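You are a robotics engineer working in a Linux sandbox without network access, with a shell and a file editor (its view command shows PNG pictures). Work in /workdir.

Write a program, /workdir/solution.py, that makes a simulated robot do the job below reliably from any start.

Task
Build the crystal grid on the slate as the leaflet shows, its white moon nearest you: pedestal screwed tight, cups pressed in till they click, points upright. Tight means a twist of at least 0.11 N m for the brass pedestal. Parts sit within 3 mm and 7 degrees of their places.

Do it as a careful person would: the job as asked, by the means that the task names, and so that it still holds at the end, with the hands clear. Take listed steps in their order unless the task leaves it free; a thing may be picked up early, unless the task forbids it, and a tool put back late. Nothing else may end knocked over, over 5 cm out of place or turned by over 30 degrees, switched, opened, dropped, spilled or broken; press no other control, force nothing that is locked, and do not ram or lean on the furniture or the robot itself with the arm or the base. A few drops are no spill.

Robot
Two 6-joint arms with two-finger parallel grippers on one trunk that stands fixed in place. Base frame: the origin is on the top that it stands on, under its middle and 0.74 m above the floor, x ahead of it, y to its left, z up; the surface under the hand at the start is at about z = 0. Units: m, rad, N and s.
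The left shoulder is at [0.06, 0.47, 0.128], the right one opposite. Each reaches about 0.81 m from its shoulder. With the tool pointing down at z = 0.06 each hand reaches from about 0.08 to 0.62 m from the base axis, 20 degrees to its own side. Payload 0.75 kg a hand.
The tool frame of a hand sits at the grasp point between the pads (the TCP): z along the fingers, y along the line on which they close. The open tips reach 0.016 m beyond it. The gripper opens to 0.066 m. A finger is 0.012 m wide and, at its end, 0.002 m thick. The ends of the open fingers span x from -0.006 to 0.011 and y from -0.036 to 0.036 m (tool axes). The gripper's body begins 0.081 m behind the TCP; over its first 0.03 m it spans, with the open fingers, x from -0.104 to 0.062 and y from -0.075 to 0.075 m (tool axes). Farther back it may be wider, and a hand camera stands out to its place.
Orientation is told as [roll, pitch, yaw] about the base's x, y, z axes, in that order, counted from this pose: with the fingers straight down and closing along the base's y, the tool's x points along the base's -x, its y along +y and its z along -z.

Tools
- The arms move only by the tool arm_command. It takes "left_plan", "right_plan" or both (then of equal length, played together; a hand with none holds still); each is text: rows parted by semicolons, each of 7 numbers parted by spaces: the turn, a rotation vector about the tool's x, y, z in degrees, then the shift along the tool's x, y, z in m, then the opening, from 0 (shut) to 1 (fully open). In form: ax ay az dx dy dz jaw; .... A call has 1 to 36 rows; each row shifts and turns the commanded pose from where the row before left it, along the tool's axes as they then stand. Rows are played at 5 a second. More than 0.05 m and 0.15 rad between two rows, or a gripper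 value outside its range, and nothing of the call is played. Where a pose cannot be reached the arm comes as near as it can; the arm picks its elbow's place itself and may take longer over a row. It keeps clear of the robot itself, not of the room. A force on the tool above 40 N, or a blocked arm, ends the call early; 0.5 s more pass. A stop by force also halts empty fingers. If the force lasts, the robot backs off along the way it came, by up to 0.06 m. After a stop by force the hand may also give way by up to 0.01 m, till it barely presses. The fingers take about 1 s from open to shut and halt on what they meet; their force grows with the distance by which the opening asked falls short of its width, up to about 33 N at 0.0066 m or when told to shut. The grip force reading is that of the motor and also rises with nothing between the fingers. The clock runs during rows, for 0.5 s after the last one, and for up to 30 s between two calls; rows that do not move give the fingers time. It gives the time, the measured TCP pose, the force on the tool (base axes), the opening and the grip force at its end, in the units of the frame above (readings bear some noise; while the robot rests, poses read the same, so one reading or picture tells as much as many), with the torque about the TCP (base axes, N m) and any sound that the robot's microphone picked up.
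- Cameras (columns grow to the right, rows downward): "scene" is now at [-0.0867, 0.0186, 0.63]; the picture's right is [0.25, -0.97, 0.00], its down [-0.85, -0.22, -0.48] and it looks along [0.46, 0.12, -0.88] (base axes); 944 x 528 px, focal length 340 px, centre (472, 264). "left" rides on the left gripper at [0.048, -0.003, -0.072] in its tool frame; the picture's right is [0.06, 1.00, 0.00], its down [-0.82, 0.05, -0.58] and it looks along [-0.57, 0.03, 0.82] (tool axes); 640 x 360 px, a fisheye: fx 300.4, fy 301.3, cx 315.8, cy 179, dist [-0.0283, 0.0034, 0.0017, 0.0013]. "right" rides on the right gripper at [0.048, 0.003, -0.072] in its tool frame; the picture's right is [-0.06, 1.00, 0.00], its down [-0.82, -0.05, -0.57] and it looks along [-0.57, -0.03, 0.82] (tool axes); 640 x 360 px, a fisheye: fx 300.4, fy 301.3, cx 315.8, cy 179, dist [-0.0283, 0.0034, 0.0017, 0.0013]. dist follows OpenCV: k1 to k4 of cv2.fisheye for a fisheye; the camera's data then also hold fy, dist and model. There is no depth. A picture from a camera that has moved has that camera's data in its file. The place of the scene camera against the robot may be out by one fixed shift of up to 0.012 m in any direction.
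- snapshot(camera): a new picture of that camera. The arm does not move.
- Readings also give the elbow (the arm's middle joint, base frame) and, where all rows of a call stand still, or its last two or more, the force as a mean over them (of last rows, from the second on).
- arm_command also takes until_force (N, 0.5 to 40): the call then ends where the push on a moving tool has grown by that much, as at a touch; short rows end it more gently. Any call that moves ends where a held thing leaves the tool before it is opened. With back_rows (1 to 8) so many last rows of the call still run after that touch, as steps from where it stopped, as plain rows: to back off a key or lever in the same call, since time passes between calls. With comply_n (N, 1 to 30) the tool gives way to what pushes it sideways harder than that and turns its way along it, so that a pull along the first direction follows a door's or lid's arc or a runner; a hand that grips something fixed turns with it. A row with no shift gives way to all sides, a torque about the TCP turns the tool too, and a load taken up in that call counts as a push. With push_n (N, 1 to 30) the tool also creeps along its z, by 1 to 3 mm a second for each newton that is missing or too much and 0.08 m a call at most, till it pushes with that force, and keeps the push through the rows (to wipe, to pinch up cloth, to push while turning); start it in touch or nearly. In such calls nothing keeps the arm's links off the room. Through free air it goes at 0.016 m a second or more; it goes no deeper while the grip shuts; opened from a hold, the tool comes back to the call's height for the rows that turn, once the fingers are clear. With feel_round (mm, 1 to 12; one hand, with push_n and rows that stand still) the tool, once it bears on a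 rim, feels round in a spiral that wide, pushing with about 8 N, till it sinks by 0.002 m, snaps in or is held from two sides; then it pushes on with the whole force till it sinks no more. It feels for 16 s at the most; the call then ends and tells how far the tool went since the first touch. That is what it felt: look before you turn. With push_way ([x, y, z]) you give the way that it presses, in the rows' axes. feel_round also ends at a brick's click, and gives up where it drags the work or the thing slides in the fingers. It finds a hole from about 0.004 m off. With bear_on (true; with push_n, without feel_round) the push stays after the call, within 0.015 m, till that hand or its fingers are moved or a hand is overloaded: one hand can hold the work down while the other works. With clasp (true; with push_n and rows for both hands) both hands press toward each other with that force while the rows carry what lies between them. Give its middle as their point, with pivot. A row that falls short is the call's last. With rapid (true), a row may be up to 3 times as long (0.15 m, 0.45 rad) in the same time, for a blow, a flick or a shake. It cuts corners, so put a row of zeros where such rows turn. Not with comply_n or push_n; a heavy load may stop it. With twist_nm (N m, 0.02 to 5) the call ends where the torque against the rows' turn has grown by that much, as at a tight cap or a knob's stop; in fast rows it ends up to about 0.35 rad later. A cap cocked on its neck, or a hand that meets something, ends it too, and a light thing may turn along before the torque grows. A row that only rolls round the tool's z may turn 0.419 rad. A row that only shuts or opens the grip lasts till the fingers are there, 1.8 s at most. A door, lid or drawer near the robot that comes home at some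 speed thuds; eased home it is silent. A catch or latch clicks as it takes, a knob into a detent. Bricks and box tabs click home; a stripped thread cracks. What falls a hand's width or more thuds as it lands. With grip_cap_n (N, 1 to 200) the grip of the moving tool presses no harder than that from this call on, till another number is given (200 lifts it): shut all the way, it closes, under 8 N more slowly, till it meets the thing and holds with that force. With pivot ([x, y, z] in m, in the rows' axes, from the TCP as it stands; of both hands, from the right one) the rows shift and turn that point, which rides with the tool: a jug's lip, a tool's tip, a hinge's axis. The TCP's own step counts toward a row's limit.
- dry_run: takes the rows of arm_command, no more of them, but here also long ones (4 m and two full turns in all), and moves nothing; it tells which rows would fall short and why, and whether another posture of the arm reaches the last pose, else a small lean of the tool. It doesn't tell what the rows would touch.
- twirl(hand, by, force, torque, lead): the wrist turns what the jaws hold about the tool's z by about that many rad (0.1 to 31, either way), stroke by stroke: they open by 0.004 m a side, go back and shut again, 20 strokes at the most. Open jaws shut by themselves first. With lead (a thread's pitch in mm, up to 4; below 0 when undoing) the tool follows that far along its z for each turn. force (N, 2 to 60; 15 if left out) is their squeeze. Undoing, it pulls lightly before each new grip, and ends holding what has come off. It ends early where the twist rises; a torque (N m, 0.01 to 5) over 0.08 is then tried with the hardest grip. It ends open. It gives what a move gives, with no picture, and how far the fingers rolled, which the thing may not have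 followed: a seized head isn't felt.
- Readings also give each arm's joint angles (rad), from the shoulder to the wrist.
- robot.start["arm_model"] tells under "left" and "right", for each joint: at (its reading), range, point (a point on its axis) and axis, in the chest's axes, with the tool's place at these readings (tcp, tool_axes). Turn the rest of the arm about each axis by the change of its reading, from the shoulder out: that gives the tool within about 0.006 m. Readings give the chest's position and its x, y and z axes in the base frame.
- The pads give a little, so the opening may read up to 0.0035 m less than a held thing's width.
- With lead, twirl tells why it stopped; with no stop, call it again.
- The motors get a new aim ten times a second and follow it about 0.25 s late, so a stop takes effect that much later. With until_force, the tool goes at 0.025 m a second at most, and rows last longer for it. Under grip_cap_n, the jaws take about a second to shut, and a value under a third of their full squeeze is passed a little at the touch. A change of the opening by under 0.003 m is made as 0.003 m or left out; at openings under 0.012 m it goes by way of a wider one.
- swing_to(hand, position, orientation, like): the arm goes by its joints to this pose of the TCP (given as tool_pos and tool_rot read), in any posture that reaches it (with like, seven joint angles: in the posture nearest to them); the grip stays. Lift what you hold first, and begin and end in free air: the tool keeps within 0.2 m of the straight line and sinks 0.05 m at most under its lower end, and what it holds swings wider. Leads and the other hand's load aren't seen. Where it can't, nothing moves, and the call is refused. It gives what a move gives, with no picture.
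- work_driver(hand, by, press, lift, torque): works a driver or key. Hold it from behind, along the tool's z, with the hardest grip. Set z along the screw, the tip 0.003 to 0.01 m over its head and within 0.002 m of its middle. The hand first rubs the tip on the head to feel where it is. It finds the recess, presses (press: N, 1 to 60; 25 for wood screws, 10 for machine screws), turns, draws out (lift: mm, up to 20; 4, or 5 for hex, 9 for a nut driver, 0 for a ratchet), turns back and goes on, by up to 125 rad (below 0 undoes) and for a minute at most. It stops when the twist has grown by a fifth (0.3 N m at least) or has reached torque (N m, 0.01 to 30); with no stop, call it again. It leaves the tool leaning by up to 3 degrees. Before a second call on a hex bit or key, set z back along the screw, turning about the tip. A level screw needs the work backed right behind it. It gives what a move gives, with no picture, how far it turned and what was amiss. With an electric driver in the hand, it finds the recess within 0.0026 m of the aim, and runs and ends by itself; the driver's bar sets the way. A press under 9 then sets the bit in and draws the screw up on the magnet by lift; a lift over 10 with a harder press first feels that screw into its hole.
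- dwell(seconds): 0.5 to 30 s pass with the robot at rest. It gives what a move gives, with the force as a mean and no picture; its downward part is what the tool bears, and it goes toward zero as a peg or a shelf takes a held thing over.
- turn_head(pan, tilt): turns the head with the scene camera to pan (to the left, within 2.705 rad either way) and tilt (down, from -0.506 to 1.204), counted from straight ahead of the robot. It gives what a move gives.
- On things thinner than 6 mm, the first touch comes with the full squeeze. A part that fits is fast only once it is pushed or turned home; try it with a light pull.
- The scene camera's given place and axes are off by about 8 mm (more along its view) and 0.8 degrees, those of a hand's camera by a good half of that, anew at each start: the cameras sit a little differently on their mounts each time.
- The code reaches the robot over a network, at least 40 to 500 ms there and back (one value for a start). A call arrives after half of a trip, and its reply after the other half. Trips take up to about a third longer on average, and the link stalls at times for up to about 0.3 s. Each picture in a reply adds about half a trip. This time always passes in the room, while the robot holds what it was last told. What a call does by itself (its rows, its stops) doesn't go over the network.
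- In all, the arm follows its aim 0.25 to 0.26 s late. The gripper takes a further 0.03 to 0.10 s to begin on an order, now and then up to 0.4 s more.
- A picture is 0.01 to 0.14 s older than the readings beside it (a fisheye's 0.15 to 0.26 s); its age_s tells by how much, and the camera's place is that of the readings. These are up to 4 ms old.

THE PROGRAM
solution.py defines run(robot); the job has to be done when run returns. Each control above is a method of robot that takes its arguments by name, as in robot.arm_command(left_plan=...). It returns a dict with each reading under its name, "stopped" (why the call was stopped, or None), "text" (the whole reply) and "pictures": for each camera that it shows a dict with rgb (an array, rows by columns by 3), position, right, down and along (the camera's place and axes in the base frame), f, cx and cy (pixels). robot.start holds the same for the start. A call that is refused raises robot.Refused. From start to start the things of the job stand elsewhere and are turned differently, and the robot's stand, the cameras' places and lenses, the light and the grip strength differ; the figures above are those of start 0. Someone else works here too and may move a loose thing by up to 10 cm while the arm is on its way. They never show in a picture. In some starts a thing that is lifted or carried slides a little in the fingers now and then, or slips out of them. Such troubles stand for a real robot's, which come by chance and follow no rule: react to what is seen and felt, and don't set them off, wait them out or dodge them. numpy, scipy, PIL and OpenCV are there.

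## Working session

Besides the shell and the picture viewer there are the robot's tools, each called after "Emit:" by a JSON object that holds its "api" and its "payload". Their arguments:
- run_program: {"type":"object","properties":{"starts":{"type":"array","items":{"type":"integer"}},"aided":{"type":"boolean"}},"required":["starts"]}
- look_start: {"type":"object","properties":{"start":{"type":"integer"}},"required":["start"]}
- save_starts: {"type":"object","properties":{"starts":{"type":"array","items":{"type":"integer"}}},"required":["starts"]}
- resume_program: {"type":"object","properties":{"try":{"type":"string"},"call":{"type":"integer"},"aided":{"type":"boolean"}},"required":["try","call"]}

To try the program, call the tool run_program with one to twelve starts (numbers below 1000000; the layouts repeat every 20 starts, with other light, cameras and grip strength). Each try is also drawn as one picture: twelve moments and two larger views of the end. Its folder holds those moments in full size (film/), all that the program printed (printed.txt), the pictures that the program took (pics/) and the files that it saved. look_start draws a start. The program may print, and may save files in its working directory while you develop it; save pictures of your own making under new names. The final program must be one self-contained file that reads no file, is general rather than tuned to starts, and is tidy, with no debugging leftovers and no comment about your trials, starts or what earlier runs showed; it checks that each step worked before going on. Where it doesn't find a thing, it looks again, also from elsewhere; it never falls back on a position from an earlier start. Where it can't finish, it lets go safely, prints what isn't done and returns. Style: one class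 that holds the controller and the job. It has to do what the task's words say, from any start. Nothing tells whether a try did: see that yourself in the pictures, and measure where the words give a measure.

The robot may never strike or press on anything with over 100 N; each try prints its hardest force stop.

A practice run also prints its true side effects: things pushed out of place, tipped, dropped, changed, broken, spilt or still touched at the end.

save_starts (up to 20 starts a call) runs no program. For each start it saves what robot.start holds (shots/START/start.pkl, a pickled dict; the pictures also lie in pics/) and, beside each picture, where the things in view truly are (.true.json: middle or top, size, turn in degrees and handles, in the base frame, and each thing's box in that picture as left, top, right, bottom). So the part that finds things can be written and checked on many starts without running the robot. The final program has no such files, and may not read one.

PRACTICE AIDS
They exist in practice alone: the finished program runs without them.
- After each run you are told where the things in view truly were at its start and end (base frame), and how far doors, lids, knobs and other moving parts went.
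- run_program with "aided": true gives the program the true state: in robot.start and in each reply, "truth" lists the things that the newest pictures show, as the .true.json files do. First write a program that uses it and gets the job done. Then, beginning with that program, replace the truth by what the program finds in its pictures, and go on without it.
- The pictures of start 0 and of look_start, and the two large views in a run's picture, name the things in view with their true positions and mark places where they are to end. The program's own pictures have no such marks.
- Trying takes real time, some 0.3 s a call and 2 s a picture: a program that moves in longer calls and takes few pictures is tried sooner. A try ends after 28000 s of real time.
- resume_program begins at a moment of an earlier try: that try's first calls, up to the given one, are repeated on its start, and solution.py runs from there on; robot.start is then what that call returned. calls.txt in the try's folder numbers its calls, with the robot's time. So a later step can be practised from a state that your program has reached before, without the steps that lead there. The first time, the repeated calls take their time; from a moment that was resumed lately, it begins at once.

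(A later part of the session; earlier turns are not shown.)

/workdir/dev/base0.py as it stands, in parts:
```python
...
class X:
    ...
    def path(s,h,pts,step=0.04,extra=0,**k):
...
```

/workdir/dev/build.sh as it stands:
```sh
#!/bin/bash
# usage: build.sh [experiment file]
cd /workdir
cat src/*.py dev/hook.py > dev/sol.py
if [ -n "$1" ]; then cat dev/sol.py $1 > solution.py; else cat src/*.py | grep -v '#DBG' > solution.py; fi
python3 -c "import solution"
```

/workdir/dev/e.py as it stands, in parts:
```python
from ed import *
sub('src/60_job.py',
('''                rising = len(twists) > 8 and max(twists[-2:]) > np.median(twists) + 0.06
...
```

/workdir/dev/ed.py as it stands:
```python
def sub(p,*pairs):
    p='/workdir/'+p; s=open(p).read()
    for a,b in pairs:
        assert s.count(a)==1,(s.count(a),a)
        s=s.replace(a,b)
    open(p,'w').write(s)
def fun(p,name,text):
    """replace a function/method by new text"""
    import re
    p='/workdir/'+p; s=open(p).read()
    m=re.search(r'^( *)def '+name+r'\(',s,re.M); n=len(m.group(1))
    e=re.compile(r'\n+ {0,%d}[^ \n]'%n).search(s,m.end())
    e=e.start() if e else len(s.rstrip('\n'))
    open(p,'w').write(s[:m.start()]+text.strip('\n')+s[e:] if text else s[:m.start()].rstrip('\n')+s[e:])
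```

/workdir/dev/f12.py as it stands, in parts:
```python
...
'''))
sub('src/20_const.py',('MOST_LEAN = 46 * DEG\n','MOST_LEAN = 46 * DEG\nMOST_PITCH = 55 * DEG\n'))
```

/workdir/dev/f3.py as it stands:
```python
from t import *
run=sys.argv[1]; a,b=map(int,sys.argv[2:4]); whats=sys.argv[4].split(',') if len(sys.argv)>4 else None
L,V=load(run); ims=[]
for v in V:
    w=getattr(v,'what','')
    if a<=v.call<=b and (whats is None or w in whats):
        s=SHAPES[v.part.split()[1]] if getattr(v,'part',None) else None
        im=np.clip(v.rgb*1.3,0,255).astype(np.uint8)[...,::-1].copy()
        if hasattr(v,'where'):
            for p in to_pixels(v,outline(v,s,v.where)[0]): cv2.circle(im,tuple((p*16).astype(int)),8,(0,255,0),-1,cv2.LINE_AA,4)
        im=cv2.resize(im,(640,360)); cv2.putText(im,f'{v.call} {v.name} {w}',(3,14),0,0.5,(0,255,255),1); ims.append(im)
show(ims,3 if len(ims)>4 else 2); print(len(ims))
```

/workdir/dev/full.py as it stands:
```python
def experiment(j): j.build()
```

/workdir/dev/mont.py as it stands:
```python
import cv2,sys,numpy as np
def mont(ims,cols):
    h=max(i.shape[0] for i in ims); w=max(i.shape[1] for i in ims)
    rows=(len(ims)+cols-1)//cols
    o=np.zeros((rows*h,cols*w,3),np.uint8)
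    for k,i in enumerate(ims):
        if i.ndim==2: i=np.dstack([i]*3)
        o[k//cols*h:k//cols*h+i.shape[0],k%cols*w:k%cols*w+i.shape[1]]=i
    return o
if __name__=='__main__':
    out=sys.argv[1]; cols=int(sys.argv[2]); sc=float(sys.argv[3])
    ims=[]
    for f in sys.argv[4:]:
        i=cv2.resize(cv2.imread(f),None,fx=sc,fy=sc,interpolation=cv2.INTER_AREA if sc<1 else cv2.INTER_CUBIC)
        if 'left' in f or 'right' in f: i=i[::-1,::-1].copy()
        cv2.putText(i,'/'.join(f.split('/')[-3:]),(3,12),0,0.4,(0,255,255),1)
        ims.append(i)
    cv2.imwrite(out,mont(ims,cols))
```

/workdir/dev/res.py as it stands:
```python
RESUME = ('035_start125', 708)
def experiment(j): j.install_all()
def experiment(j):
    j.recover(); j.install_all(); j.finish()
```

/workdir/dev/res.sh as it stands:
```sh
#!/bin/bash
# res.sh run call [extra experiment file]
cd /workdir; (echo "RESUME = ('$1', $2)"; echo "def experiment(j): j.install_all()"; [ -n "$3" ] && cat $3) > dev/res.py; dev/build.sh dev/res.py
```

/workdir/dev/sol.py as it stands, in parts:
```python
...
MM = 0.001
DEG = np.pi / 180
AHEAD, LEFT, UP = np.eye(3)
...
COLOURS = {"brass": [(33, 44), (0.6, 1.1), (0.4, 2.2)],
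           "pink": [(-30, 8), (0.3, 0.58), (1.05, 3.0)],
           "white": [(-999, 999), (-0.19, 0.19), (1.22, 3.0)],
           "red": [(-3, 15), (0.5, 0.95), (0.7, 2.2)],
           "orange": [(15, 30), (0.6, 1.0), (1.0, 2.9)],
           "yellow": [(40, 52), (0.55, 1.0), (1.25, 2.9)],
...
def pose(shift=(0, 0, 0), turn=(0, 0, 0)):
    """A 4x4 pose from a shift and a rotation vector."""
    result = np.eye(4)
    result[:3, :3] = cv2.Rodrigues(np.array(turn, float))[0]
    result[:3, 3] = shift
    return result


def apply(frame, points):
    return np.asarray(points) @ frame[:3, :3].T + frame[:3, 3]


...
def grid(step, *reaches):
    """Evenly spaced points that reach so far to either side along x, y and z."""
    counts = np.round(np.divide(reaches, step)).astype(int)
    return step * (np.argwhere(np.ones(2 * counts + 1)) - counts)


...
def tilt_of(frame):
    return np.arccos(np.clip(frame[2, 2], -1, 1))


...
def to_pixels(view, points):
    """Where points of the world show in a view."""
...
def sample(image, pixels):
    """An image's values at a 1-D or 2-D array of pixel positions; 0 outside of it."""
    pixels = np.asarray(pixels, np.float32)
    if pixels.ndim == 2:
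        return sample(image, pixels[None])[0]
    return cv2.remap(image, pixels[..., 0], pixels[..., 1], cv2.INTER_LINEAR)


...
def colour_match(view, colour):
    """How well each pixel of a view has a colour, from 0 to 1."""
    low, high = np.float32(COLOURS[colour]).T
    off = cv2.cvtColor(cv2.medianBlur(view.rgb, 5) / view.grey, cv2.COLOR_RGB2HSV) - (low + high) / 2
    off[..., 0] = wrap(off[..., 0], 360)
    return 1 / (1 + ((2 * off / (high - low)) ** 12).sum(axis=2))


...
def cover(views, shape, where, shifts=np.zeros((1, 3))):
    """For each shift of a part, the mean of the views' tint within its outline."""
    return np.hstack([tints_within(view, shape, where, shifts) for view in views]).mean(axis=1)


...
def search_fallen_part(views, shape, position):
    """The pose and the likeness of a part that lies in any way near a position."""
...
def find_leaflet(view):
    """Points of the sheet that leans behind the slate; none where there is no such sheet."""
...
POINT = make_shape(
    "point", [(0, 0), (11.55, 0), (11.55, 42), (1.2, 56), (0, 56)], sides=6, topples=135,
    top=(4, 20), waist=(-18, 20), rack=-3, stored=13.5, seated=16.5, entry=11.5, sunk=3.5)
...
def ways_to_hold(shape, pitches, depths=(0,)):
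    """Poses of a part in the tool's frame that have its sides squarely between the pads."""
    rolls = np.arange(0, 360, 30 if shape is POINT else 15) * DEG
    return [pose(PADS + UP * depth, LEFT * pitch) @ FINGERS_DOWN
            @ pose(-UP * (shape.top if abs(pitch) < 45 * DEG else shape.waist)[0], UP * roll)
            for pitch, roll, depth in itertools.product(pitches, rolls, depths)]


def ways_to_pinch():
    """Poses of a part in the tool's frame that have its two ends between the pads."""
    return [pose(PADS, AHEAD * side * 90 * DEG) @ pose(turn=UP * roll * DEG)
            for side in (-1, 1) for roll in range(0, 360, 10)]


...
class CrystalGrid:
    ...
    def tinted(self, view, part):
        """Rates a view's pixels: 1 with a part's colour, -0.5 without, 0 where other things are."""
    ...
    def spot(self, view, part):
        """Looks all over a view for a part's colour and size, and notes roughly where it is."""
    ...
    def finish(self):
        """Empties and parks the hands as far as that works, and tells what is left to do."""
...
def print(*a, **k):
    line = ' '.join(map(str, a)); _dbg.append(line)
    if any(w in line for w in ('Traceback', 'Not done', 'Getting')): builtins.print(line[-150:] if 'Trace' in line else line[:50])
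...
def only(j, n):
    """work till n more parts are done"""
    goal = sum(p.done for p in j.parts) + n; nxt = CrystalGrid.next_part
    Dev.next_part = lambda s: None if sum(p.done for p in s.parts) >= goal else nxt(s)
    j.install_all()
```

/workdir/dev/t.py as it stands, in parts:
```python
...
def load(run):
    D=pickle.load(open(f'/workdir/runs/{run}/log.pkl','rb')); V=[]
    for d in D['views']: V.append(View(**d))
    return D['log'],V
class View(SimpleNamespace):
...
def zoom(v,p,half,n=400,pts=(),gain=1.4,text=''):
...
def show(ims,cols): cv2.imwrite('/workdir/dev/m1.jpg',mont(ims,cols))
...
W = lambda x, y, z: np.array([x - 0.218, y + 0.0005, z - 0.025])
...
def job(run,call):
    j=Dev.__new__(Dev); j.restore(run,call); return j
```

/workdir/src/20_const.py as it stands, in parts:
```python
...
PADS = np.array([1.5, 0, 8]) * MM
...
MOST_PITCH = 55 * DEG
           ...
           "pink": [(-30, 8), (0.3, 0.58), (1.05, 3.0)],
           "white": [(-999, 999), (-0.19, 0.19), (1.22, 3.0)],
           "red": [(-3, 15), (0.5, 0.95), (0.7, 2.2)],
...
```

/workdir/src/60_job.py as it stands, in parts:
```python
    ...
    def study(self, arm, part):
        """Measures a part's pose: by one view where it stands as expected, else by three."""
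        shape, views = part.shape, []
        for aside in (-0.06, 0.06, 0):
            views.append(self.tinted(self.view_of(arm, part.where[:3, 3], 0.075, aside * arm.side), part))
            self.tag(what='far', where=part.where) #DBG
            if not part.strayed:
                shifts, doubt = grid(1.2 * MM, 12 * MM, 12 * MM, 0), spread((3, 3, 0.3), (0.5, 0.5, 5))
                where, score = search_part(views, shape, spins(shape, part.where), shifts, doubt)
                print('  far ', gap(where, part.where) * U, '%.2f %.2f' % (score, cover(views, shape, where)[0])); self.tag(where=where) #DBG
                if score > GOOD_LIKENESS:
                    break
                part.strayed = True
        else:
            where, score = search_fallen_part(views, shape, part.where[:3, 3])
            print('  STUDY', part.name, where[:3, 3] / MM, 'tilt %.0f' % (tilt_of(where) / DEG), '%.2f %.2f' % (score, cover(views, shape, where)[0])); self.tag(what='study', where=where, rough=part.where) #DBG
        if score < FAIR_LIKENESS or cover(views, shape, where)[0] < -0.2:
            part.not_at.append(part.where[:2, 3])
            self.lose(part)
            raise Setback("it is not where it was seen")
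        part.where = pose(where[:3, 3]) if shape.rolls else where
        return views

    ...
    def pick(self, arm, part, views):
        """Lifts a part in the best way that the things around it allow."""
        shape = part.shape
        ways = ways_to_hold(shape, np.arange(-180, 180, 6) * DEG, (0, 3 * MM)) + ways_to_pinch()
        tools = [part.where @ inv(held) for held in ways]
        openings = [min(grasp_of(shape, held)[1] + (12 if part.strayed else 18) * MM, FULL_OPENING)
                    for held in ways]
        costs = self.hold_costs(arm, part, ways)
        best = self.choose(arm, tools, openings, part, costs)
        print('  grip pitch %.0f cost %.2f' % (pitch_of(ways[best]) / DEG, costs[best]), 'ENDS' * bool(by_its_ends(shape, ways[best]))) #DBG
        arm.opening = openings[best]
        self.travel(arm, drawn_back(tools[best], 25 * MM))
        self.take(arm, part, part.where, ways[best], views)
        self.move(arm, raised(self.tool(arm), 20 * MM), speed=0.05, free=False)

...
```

View /workdir/dev/m2.jpg

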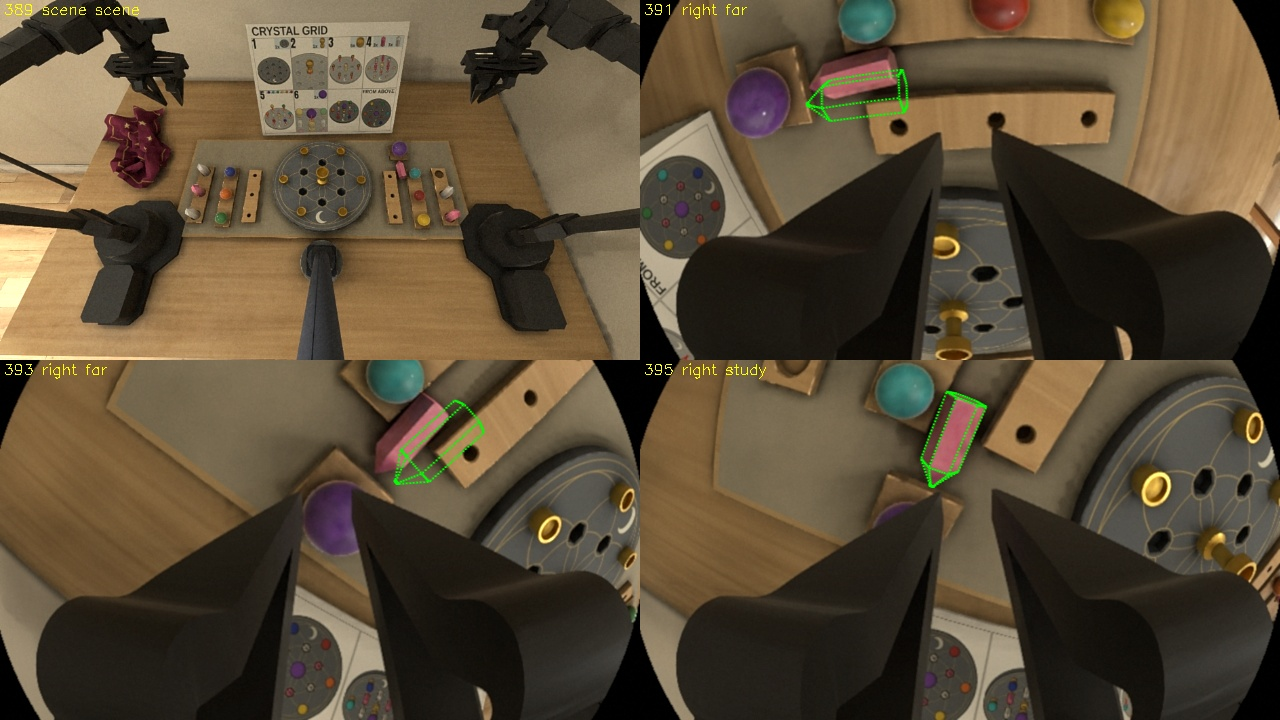

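View /workdir/dev/m1.jpg

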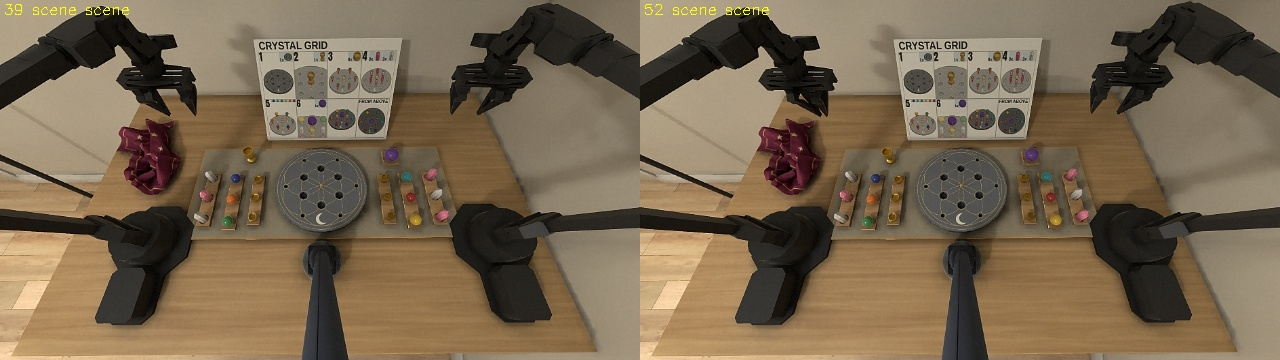

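```bash
cd /workdir/dev && cat > g1.py <<'E'
from t import *
import glob, os
sol.print=lambda *a,**k:None
out={}
for r in sorted(glob.glob('/workdir/runs/0[23]*')):
    if not os.path.exists(r+'/log.pkl'): continue
    run=os.path.basename(r); st=run.split('start')[1]
    try: L,V=load(run)
    except Exception as e: continue
    sc=[v for v in V if getattr(v,'what','')=='scene' and v.call<45]
    if not sc: continue
    v=sc[0]; out[st]=dict(run=run,**{k:x for k,x in vars(v).items() if k not in('rgb','contrast')})
pickle.dump(out,open('first_scenes.pkl','wb')); print(len(out), sorted(map(int,out)))
E
python3 g1.py; cat > g2.py <<'E'
from t import *
sol.print=lambda *a,**k:None
D=pickle.load(open('first_scenes.pkl','rb'))
WH=[(0.118,0.34),(0.248,0.34),(0.183,-0.34)]
rows=[];ims=[]
for st,d in D.items():
    v=View(**d); v.tint=1.5*colour_match(v,'white')-0.5
    hsv=cv2.cvtColor(cv2.medianBlur(v.rgb,5)/v.grey,cv2.COLOR_RGB2HSV)
    for i,(x,y) in enumerate(WH):
        w=pose(W(x,y,0.0385))
        sh=SimpleNamespace(skin=POINT.skin[POINT.skin[:,2]>-13*MM],radius=POINT.radius)
        G=grid(2*MM,6*MM,6*MM,0); c=cover([v],sh,w,G); w=pose(G[c.argmax()])@w
        h=sample(hsv,to_pixels(v,apply(w,0.7*sh.skin)))
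        rows.append((c.max(),st,i,np.percentile(h[:,1],[20,50,80]),np.percentile(h[:,2],[20,50,80]),zoom(v,w[:3,3],0.05,150,text=f'{st} {c.max():.2f}')))
rows.sort(key=lambda r:r[0]); np.set_printoptions(precision=2)
for r in rows[:14]+rows[60::30]: print('%.2f'%r[0],*r[1:5])
show([r[5] for r in rows[:12]+rows[60::30]],8)
E
python3 g2.py
```

```text
52 [0, 1, 2, 3, 4, 5, 6, 7, 8, 9, 10, 11, 12, 13, 14, 15, 16, 17, 18, 19, 100, 101, 102, 103, 104, 105, 106, 107, 108, 109, 110, 111, 112, 113, 114, 115, 120, 121, 122, 123, 124, 125, 126, 127, 128, 129, 130, 131, 132, 133, 201, 204]
0.22 133 0 [0.1  0.16 0.22] [1.5  2.06 2.29]
0.26 5 0 [0.11 0.15 0.2 ] [1.56 1.84 2.17]
0.26 17 0 [0.09 0.14 0.21] [1.61 2.13 2.36]
0.30 129 0 [0.08 0.12 0.19] [1.57 1.93 2.25]
0.31 14 0 [0.11 0.16 0.2 ] [1.48 1.92 2.14]
0.32 12 0 [0.1  0.13 0.2 ] [1.46 1.95 2.17]
0.32 13 0 [0.09 0.15 0.22] [1.35 1.82 2.15]
0.33 204 0 [0.08 0.14 0.21] [1.37 1.96 2.21]
0.33 130 0 [0.1  0.13 0.2 ] [1.44 1.9  2.06]
0.33 8 0 [0.1  0.13 0.22] [1.37 1.93 2.11]
0.34 19 1 [0.08 0.13 0.19] [1.39 1.87 2.37]
0.35 124 0 [0.1  0.14 0.2 ] [1.44 1.95 2.15]
0.35 111 0 [0.08 0.12 0.21] [1.68 2.05 2.41]
0.36 109 1 [0.09 0.15 0.18] [1.45 1.69 2.19]
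0.45 6 1 [0.08 0.12 0.14] [1.55 1.82 2.27]
0.49 102 1 [0.08 0.13 0.18] [1.54 1.76 2.16]
0.79 5 2 [0.11 0.11 0.15] [1.79 2.2  2.37]
0.88 6 2 [0.07 0.08 0.12] [1.83 2.17 2.27]
```

View /workdir/dev/m1.jpg

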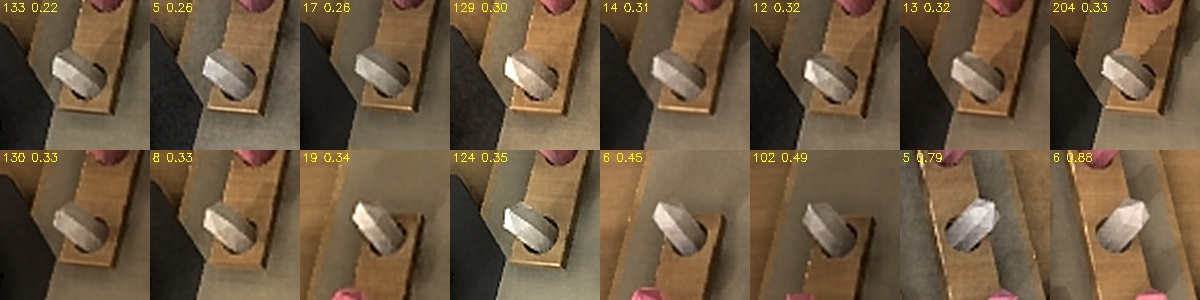

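```bash
cd /workdir/dev && cat > g3.py <<'E'
from t import *
sol.print=lambda *a,**k:None
D=pickle.load(open('first_scenes.pkl','rb'))
WH=[(0.118,0.34),(0.248,0.34),(0.183,-0.34)]
j=job('038_start126',42); np.set_printoptions(precision=2)
Vs={st:View(**d) for st,d in D.items()}
leaf={st:pickle.load(open(f'/workdir/runs/{d["run"]}/log.pkl','rb')).get('big',{}).get('leaflet') for st,d in D.items()}
mat=[]
for st,v in Vs.items():
    hsv=cv2.cvtColor(cv2.medianBlur(v.rgb,5)/v.grey,cv2.COLOR_RGB2HSV)
    mat.append(sample(hsv,to_pixels(v,np.array([W(0.32,y,0.009) for y in (0.33,0.3,0.16,-0.16,-0.3,-0.33)]))))
mat=np.array(mat); print('mat S',np.percentile(mat[...,1],[0,5,50,100],axis=0),'V',np.percentile(mat[...,2],[0,50,100],axis=0),sep='\n')
for s,b in ((0.19,1.22),(0.22,1.22),(0.22,1.35),(0.24,1.22),(0.24,1.35)):
    COLOURS['white']=[(-999,999),(-s,s),(b,3.0)]
    T=[];F=[];G=[]
    for st,v in Vs.items():
        j.leaflet=find_leaflet(v)
        whites=[p for p in j.parts if p.colour=='white']; keep=[p.where for p in whites]
        for p in whites: p.where=None; p.strayed=False
        for p in whites:
            j.sc=-1; j.spot(v,p); ok=p.where is not None and min(norm(p.where[:2,3]-k[:2,3]) for k in keep)<0.01
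            T.append(j.sc if ok else -1)
            if ok: G.append(cover([j.tinted(v,p)],p.shape,min(keep,key=lambda k:norm(p.where-k)),grid(2*MM,4*MM,4*MM,0)).max())
        ghost=SimpleNamespace(**{**vars(whites[0]),'where':None,'strayed':True}); j.sc=-.5; j.spot(v,ghost); F.append(j.sc)
        for p,k in zip(whites,keep): p.where=k
    print(s,b,'true',np.sort(T)[:5],'stay',np.sort(G)[:5],'false',np.sort(F)[-6:])
E
python3 g3.py
```

```text
mat S
[[0.25 0.23 0.23 0.22 0.24 0.24]
 [0.25 0.24 0.24 0.24 0.24 0.25]
 [0.27 0.25 0.25 0.25 0.26 0.27]
 [0.29 0.26 0.26 0.27 0.27 0.29]]
V
[[1.18 1.38 1.36 1.34 1.17 1.13]
 [1.33 1.41 1.4  1.37 1.27 1.26]
 [1.43 1.45 1.45 1.41 1.31 1.34]]
0.19 1.22 true [0.19 0.23 0.24 0.28 0.31] stay [0.07 0.12 0.12 0.16 0.18] false [0. 0. 0. 0. 0. 0.]
0.22 1.22 true [0.37 0.46 0.47 0.47 0.48] stay [0.26 0.28 0.3  0.32 0.33] false [0. 0. 0. 0. 0. 0.]
0.22 1.35 true [0.35 0.35 0.35 0.35 0.37] stay [0.18 0.21 0.21 0.22 0.22] false [0. 0. 0. 0. 0. 0.]
0.24 1.22 true [0.51 0.51 0.51 0.53 0.54] stay [0.34 0.35 0.37 0.38 0.38] false [0.38 0.39 0.39 0.4  0.42 0.42]
0.24 1.35 true [0.36 0.37 0.39 0.4  0.41] stay [0.2  0.23 0.23 0.24 0.24] false [0.33 0.33 0.34 0.34 0.39 0.39]
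```

```bash
cd /workdir/dev && cat > g4.py <<'E'
from t import *
import glob,os
sol.print=lambda *a,**k:None
np.set_printoptions(precision=2)
D=pickle.load(open('first_scenes.pkl','rb'))
dl=[]
for st,d in D.items():
    v=View(**d); o=[]
    for s in (0.19,0.21,0.22):
        COLOURS['white']=[(-999,999),(-s,s),(1.22,3.0)]; l=find_leaflet(v); o.append(np.r_[l.min(0)[:2],l.max(0)[1]]/MM)
    dl.append(np.r_[o[1]-o[0],o[2]-o[0]])
print('leaflet change',np.abs(dl).max(0))
n=0
for r in sorted(glob.glob('/workdir/runs/0[23]*'))[::-1]:
    if not os.path.exists(r+'/dbg.txt') or 'STUDY white' not in open(r+'/dbg.txt').read(): continue
    run=os.path.basename(r)
    try: L,V=load(run)
    except Exception: continue
    for i,v in enumerate(V):
        if getattr(v,'what','')=='study' and v.part=='white point' and n<26:
            try: j=job(run,v.call-1)
            except Exception: continue
            part=min((p for p in j.parts if p.colour=='white' and p.where is not None),key=lambda p:norm(p.where[:3,3]-v.rough[:3,3])); o=[]; n+=1
            for s in (0.19,0.21,0.22):
                COLOURS['white']=[(-999,999),(-s,s),(1.22,3.0)]
                vs=[j.tinted(u,part) for u in V[i-2:i+1]]
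                w,sc=search_fallen_part(vs,POINT,v.rough[:3,3])
                o.append('%4.1fmm %.2f %5.2f (%2.0f%%)'%(norm(w[:3,3]-v.where[:3,3])/MM,sc,cover(vs,POINT,w)[0],100*np.mean([u.tint>0 for u in vs])))
            print(run,(v.where[:3,3]/MM).round(),' | '.join(o),flush=True)
E
timeout 570 python3 g4.py
```

```text
leaflet change [4.   1.46 1.46 4.   9.   7.  ]
038_start133 [320. 177. -22.]  0.0mm 0.21  0.77 (10%) |  0.0mm 0.21  0.78 (14%) |  1.2mm 0.21  0.78 (16%)
038_start133 [-74. 103. -17.]  0.0mm 0.44 -0.06 ( 3%) |  0.0mm 0.44 -0.02 ( 5%) |  0.0mm 0.44 -0.00 ( 8%)
038_start133 [-100.  340.   13.]  0.0mm 0.58  0.37 ( 1%) |  0.1mm 0.58  0.48 ( 2%) |  0.1mm 0.58  0.53 ( 3%)
```

```bash
cd /workdir && grep -h STUDY runs/0[23]*/dbg.txt | awk '{print $NF, $(NF-1), $2, $3}' | sort -n | head -14 | tr '\n' ';'; echo; grep -h STUDY runs/0[23]*/dbg.txt | wc -l; grep -h '  far ' runs/0[23]*/dbg.txt | awk '$(NF-1)>0.42 {print $NF, $(NF-1)}' | sort -n | head -14 | tr '\n' ';'; echo; grep -c 'STUDY white' runs/0[23]*/dbg.txt | grep -v ':0' | tr '\n' ' '; ls -la runs/038_start131/log.pkl; df -h /workdir | tail -1; free -g | head -2; cd dev; python3 f3.py 038_start133 401 437
```

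```text
-0.18 0.14 brass pedestal;-0.06 0.44 white point;0.19 0.62 white point;0.27 0.59 white point;0.27 0.78 red ball;0.28 0.62 white point;0.29 0.69 yellow ball;0.31 0.79 brass cup;0.37 0.58 white point;0.39 0.58 white point;0.44 0.78 brass cup;0.44 0.80 purple amethyst;0.45 0.81 white point;0.47 0.31 brass pedestal;
285
0.22 0.55;0.26 0.57;0.26 0.59;0.28 0.56;0.28 0.60;0.28 0.62;0.29 0.59;0.29 0.63;0.30 0.63;0.31 0.63;0.31 0.65;0.32 0.65;0.34 0.60;0.34 0.60;
runs/024_start10/dbg.txt:1 runs/024_start11/dbg.txt:4 runs/024_start12/dbg.txt:1 runs/024_start13/dbg.txt:11 runs/024_start14/dbg.txt:2 runs/024_start7/dbg.txt:4 runs/024_start8/dbg.txt:1 runs/025_start7/dbg.txt:2 runs/026_start13/dbg.txt:1 runs/026_start16/dbg.txt:2 runs/026_start18/dbg.txt:2 runs/026_start19/dbg.txt:3 runs/028_start103/dbg.txt:1 runs/035_start121/dbg.txt:2 runs/035_start122/dbg.txt:2 runs/035_start123/dbg.txt:1 runs/035_start125/dbg.txt:3 runs/038_start126/dbg.txt:1 runs/038_start127/dbg.txt:1 runs/038_start129/dbg.txt:1 runs/038_start130/dbg.txt:1 runs/038_start131/dbg.txt:1 runs/038_start133/dbg.txt:3 -rw-r--r-- 1 agent agent 62961228 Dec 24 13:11 runs/038_start131/log.pkl
/dev/vda        252G   11G   71G  14% /
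               total        used        free      shared  buff/cache   available
Mem:               3           0           3           0           0           3
15
```

View /workdir/dev/m1.jpg

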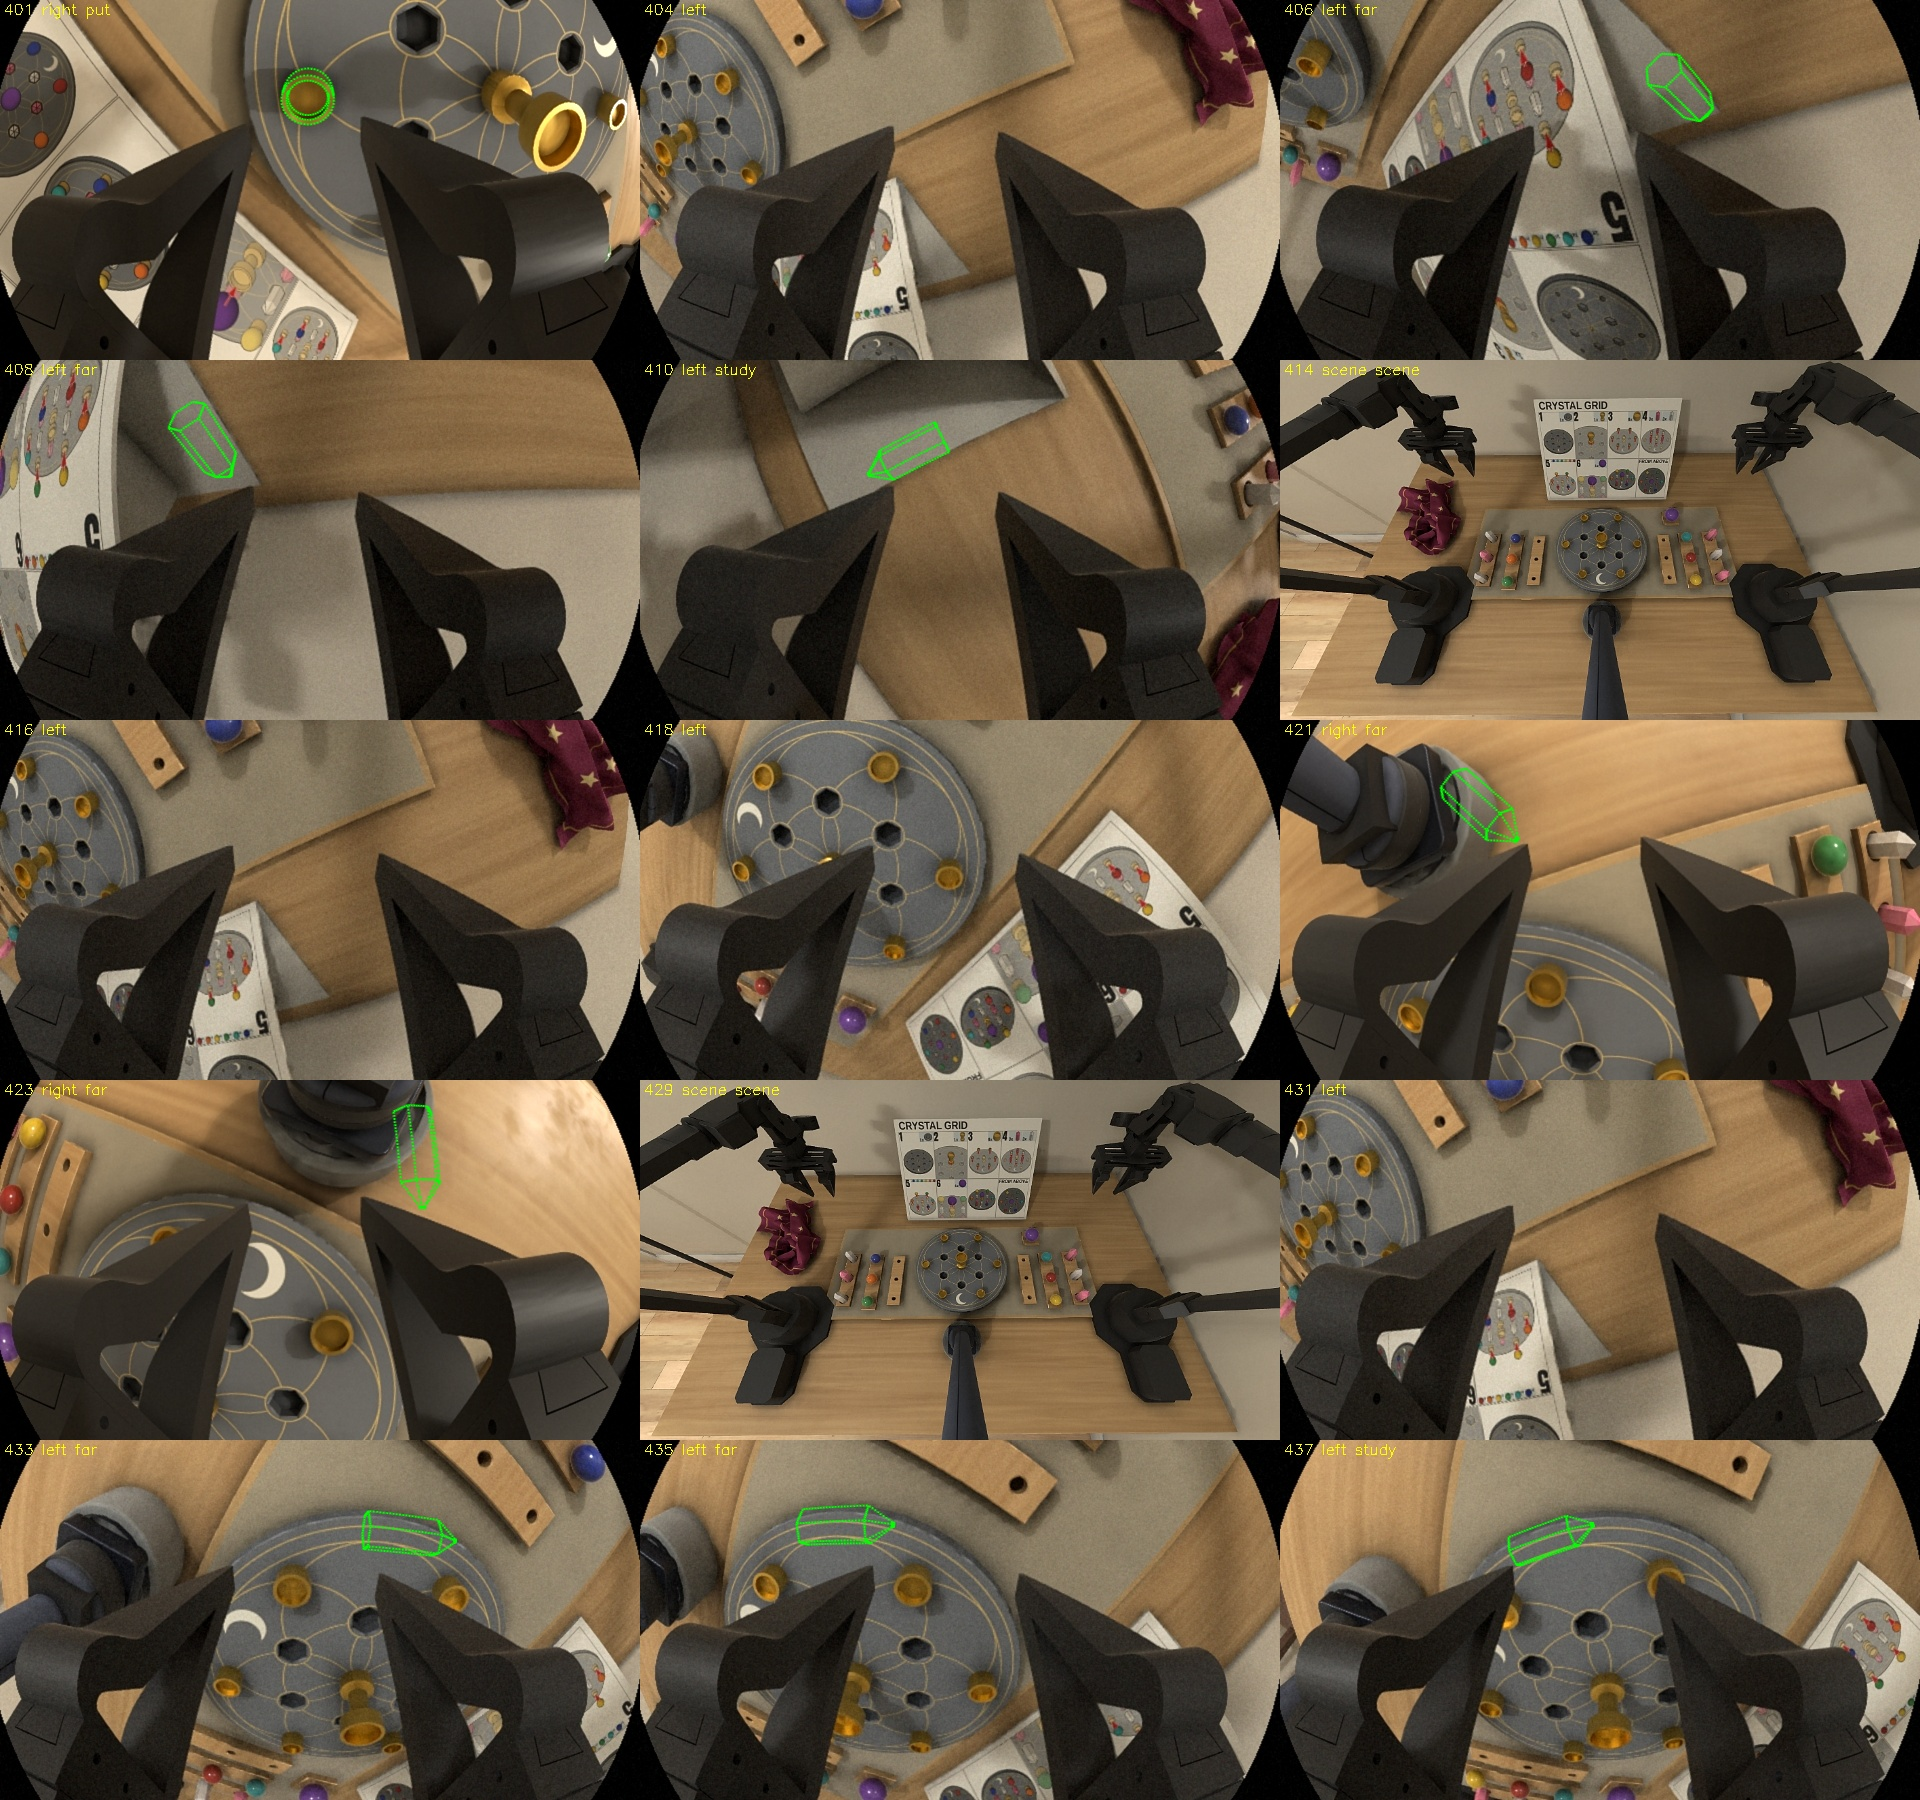

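```bash
cd /workdir/dev && sed -i 's/except Exception: continue/except Exception as e: print(run,repr(e)); continue/; s/^for st,d in D.items():/for st,d in list(D.items())[:1]:/; s/(0.19,0.21,0.22):$/(0.19,0.21,0.23):/' g4.py && time timeout 560 python3 g4.py 2>&1 | cut -c1-150
```

```text
leaflet change [0. 1. 1. 0. 1. 1.]
038_start133 [320. 177. -22.]  0.0mm 0.21  0.77 (10%) |  0.0mm 0.21  0.78 (14%) |  1.2mm 0.21  0.78 (17%)
038_start133 [-74. 103. -17.]  0.0mm 0.44 -0.06 ( 3%) |  0.0mm 0.44 -0.02 ( 5%) | 66.5mm 0.18  0.08 (14%)
038_start133 [-100.  340.   13.]  0.0mm 0.58  0.37 ( 1%) |  0.1mm 0.58  0.48 ( 2%) |  0.1mm 0.58  0.57 ( 6%)
real	9m20.030s
user	9m19.830s
sys	0m0.900s
```

```bash
cd /workdir/dev && sed -i '1a import faulthandler; faulthandler.dump_traceback_later(70,exit=True)' g4.py && sed -i "s/\[::-1\]:/[::-1][1:]:/" g4.py && time python3 g4.py 2>&1 | cut -c1-150
```

```text
Timeout (0:01:10)!
Thread 0x00007f75644a3780 (most recent call first):
  File "/workdir/dev/sol.py", line 224 in to_pixels
  File "/workdir/dev/sol.py", line 416 in edge_strength
  File "/workdir/dev/sol.py", line 428 in likeness
  File "/workdir/dev/sol.py", line 502 in best_shifts
  File "/workdir/dev/sol.py", line 510 in search_part
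  File "/workdir/dev/sol.py", line 530 in search_fallen_part
  File "/workdir/dev/g4.py", line 28 in <module>
real	1m11.450s
user	1m11.063s
sys	0m0.652s
```

```bash
cd /workdir/dev && top -bn1 | head -12 | tail -6; cat > g5.py <<'E'
from t import *
import time,cProfile,pstats
sol.print=lambda *a,**k:None
run='038_start131'; t0=time.time(); L,V=load(run); print('load',time.time()-t0)
for i,v in enumerate(V):
    if getattr(v,'what','')=='study' and v.part=='white point':
        j=job(run,v.call-1); print('job',time.time()-t0, L[v.call]['o']['clock']-L[v.call-1]['o']['clock'])
        part=min((p for p in j.parts if p.colour=='white' and p.where is not None),key=lambda p:norm(p.where[:3,3]-v.rough[:3,3]))
        vs=[j.tinted(u,part) for u in V[i-2:i+1]]; print('tint',time.time()-t0)
        cProfile.run('w,sc=search_fallen_part(vs,POINT,v.rough[:3,3])','/tmp/p'); pstats.Stats('/tmp/p').sort_stats('tottime').print_stats(6)
E
timeout 200 python3 g5.py | cut -c1-150 | grep -v '^$'
```

```text
  PID USER      PR  NI    VIRT    RES    SHR S  %CPU  %MEM     TIME+ COMMAND
    1 root      10 -10   66432  13832   9916 S   4.9   0.3   4:11.59 process_a+
    2 root      20   0       0      0      0 S   0.0   0.0   0:00.01 kthreadd
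    3 root      20   0       0      0      0 S   0.0   0.0   0:00.00 pool_work+
    4 root       0 -20       0      0      0 I   0.0   0.0   0:00.00 kworker/R+
    5 root       0 -20       0      0      0 I   0.0   0.0   0:00.00 kworker/R+
load 0.21889328956604004Traceback (most recent call last):
  File "/workdir/dev/g5.py", line 7, in <module>
    j=job(run,v.call-1); print('job',time.time()-t0, L[v.call]['o']['clock']-L[v.call-1]['o']['clock'])
                                                                             ~~~~~~~~~~~~~~~~^^^^^^^^^
KeyError: 'clock'
```

```bash
cd /workdir/dev && sed -i "s/L\[v.call-1\]\['o'\]\['clock'\]/L[v.call-2]['o']['clock']/" g5.py && timeout 200 python3 g5.py | cut -c1-150 | grep -v '^$'
```

```text
load 0.13621187210083008
job 0.2833435535430908 34.299999999999955
tint 0.46295738220214844
Thu Dec 24 13:52:32 2026    /tmp/p
         919540 function calls in 79.451 seconds
   Ordered by: internal time
   List reduced from 180 to 6 due to restriction <6>
   ncalls  tottime  percall  cumtime  percall filename:lineno(function)
     5694   25.860    0.005   43.978    0.008 /workdir/dev/sol.py:217(to_pixels)
     1230   11.486    0.009   63.074    0.051 /workdir/dev/sol.py:414(edge_strength)
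    23992    8.439    0.000    8.439    0.000 {method 'reduce' of 'numpy.ufunc' objects}
```

```bash
cd /workdir/dev && sed -i '/faulthandler/d; s/            for s in (0.19,0.21,0.23):/            for s in (0.215,):/; s/n<26/n<18/' g4.py && (nohup python3 g4.py > g4.out 2>&1 &) ; sleep 5; cd /workdir && python3 - <<'E'
import sys; sys.path.insert(0,'dev')
from ed import *
sub('src/20_const.py',('(-0.19, 0.19)','(-0.21, 0.21)'))
sub('src/60_job.py',('cover(views, shape, where)[0] < -0.2:','cover(views, shape, where)[0] < 0.05:'),
('''        ways = ways_to_hold(shape, np.arange(-180, 180, 6) * DEG, (0, 3 * MM)) + ways_to_pinch()
''','''        ways = ways_to_hold(shape, np.arange(-180, 180, 6) * DEG, (0, 3 * MM))
        if shape is POINT and tilt_of(part.where) > MOST_PITCH:
            # Where a point lies hemmed in, the fingers may have room farther along it.
            ways += [held @ pose(-UP * along * MM) for held in ways for along in (7, 14, 21, 28)]
        ways += ways_to_pinch()
'''))
E
dev/build.sh dev/full.py; cd dev; cat > g6.py <<'E'
from t import *
import time
sol.print=lambda *a,**k:out.append(' '.join(map(str,a)))
j=job('038_start132',395); arm=j.arms['right']
part=next(p for p in j.parts if p.strayed and p.shape is POINT and not p.done); w0=part.where.copy(); print(w0[:3,3]/MM, w0[:3,:3].round(2))
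class Stop(Exception): pass
def travel(a,g): raise Stop(g)
j.travel=travel
def test(w):
    global out; out=[]; part.where=w; t0=time.time()
    try: j.pick(arm,part,[])
    except Stop as e:
        h=inv(e.args[0]@pose((0,0,0.025)))@w
        return ' '.join(out)+' along %.0f depth %.0f  %.0fs'%(apply(inv(h),PADS)[2]/MM, norm(apply(inv(h),PADS)[:2])/MM,time.time()-t0)
    except Setback as e: return 'NONE %.0fs'%(time.time()-t0)
if __name__=='__main__':
    print(test(w0))
    for y in (-158,-230,-302):
      for x in (-60,-40,-20,0,20):
        w=pose(np.array([x,y,-6])*MM,LEFT*90*DEG); print(x,y,test(w))
E
python3 g6.py
```

```text
[  45.5 -231.3   -5.3] [[-0.1 -0.   1. ]
 [ 1.  -0.   0.1]
 [ 0.   1.   0. ]]
  choose 8.77 of 8.98 lean 5 yaw -45   grip pitch 84 cost 8.26  along 3 depth 3  6s
-60 -158   choose 6.64 of 6.68 lean 0 yaw 16   grip pitch 90 cost 6.55 ENDS along -0 depth 0  3s
-40 -158   choose 6.43 of 6.47 lean 0 yaw 20   grip pitch 90 cost 6.32 ENDS along -0 depth 0  3s
-20 -158   choose 6.34 of 6.39 lean 0 yaw 23   grip pitch 90 cost 6.23 ENDS along -0 depth 0  3s
0 -158   choose 6.26 of 6.30 lean 0 yaw 26   grip pitch 90 cost 6.12 ENDS along 0 depth 0  2s
20 -158   choose 6.21 of 6.26 lean 0 yaw 29   grip pitch 90 cost 6.06 ENDS along -0 depth 0  2s
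-60 -230   choose 6.12 of 6.17 lean 0 yaw 21   grip pitch 90 cost 6.01 ENDS along -0 depth 0  1s
-40 -230   choose 6.16 of 6.21 lean 0 yaw 25   grip pitch 90 cost 6.03 ENDS along -0 depth 0  2s
-20 -230   choose 6.48 of 6.54 lean 0 yaw 29   grip pitch 90 cost 6.33 ENDS along -0 depth 0  3s
0 -230   choose 6.32 of 6.37 lean 0 yaw 32   grip pitch 90 cost 6.15 ENDS along 0 depth 0  2s
20 -230   choose 6.81 of 6.88 lean 10 yaw 35   grip pitch 90 cost 6.10 ENDS along -0 depth 0  2s
-60 -302   choose 6.64 of 6.70 lean 0 yaw 28   grip pitch 90 cost 6.49 ENDS along -0 depth 0  2s
-40 -302   choose 6.41 of 6.46 lean 0 yaw 33   grip pitch 90 cost 6.24 ENDS along -0 depth 0  1s
-20 -302   choose 6.76 of 6.81 lean 0 yaw 38   grip pitch 90 cost 6.57 ENDS along -0 depth 0  1s
0 -302   choose 6.81 of 6.87 lean 0 yaw 42   grip pitch 90 cost 6.59 ENDS along -0 depth 0  2s
20 -302   choose 6.68 of 6.73 lean 0 yaw 45   grip pitch 90 cost 6.45 ENDS along -0 depth 0  2s
```

```bash
cd /workdir && cat > dev/x8.py <<'E'
def experiment(j):
    only(j, 1); j.finish()
E
dev/res.sh 038_start132 389 dev/x8.py
```

```text
(no output)
```

Emit:
{"api": "resume_program", "payload": {"try": "038_start132", "call": 389, "aided": true}}

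```text
start 132: the program ran to its end; ended at 690 s after 67 calls; force stops 0; side effects: none; picture: runs/039_start132/film.png
truly, at the start (base frame, m): amethyst ball middle [0.323, -0.23, 0.036], turned 90.0 degrees; red stone ball middle [0.176, -0.265, 0.03], turned 90.0 degrees; milky quartz point middle [0.118, 0.34, 0.039], turned 98.0 degrees; orange stone ball middle [0.176, 0.265, 0.03], turned 90.0 degrees; pink calcite point middle [0.183, 0.34, 0.039], turned 115.0 degrees; yellow stone ball middle [0.108, -0.265, 0.03], turned 90.0 degrees; milky quartz point middle [0.248, 0.34, 0.039], turned 132.0 degrees; green stone ball middle [0.108, 0.265, 0.03], turned 90.0 degrees; pink calcite point middle [0.118, -0.34, 0.039], turned 149.0 degrees; teal stone ball middle [0.244, -0.265, 0.03], turned 90.0 degrees; milky quartz point middle [0.183, -0.34, 0.039], turned 166.0 degrees; blue stone ball middle [0.244, 0.265, 0.03], turned 90.0 degrees; pink calcite point middle [0.248, -0.34, 0.039], turned -177.0 degrees; brass pedestal middle [0.323, 0.23, 0.037], turned 90.0 degrees; brass cup middle [0.118, 0.195, 0.025], turned 90.0 degrees; brass cup middle [0.178, 0.195, 0.025], turned 90.0 degrees
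truly, at the end (base frame, m): amethyst ball middle [0.323, -0.23, 0.036], turned 90.0 degrees; red stone ball middle [0.176, -0.265, 0.03], turned 90.0 degrees; milky quartz point middle [0.118, 0.34, 0.039], turned 98.0 degrees; orange stone ball middle [0.176, 0.265, 0.03], turned 90.0 degrees; pink calcite point middle [0.183, 0.34, 0.039], turned 115.0 degrees; yellow stone ball middle [0.108, -0.265, 0.03], turned 90.0 degrees; milky quartz point middle [0.248, 0.34, 0.039], turned 132.0 degrees; green stone ball middle [0.108, 0.265, 0.03], turned 90.0 degrees; pink calcite point middle [0.118, -0.34, 0.039], turned 149.0 degrees; teal stone ball middle [0.244, -0.265, 0.03], turned 90.0 degrees; milky quartz point middle [0.183, -0.34, 0.039], turned 166.0 degrees; blue stone ball middle [0.244, 0.265, 0.03], turned 90.0 degrees; pink calcite point middle [0.28, 0.0, 0.042], turned -90.0 degrees; brass pedestal middle [0.218, 0.0, 0.053], turned 60.0 degrees; brass cup middle [0.124, 0.054, 0.028], turned 90.0 degrees; brass cup middle [0.218, 0.108, 0.028], turned 90.0 degrees
Not done: white point, pink point, white point, pi
```

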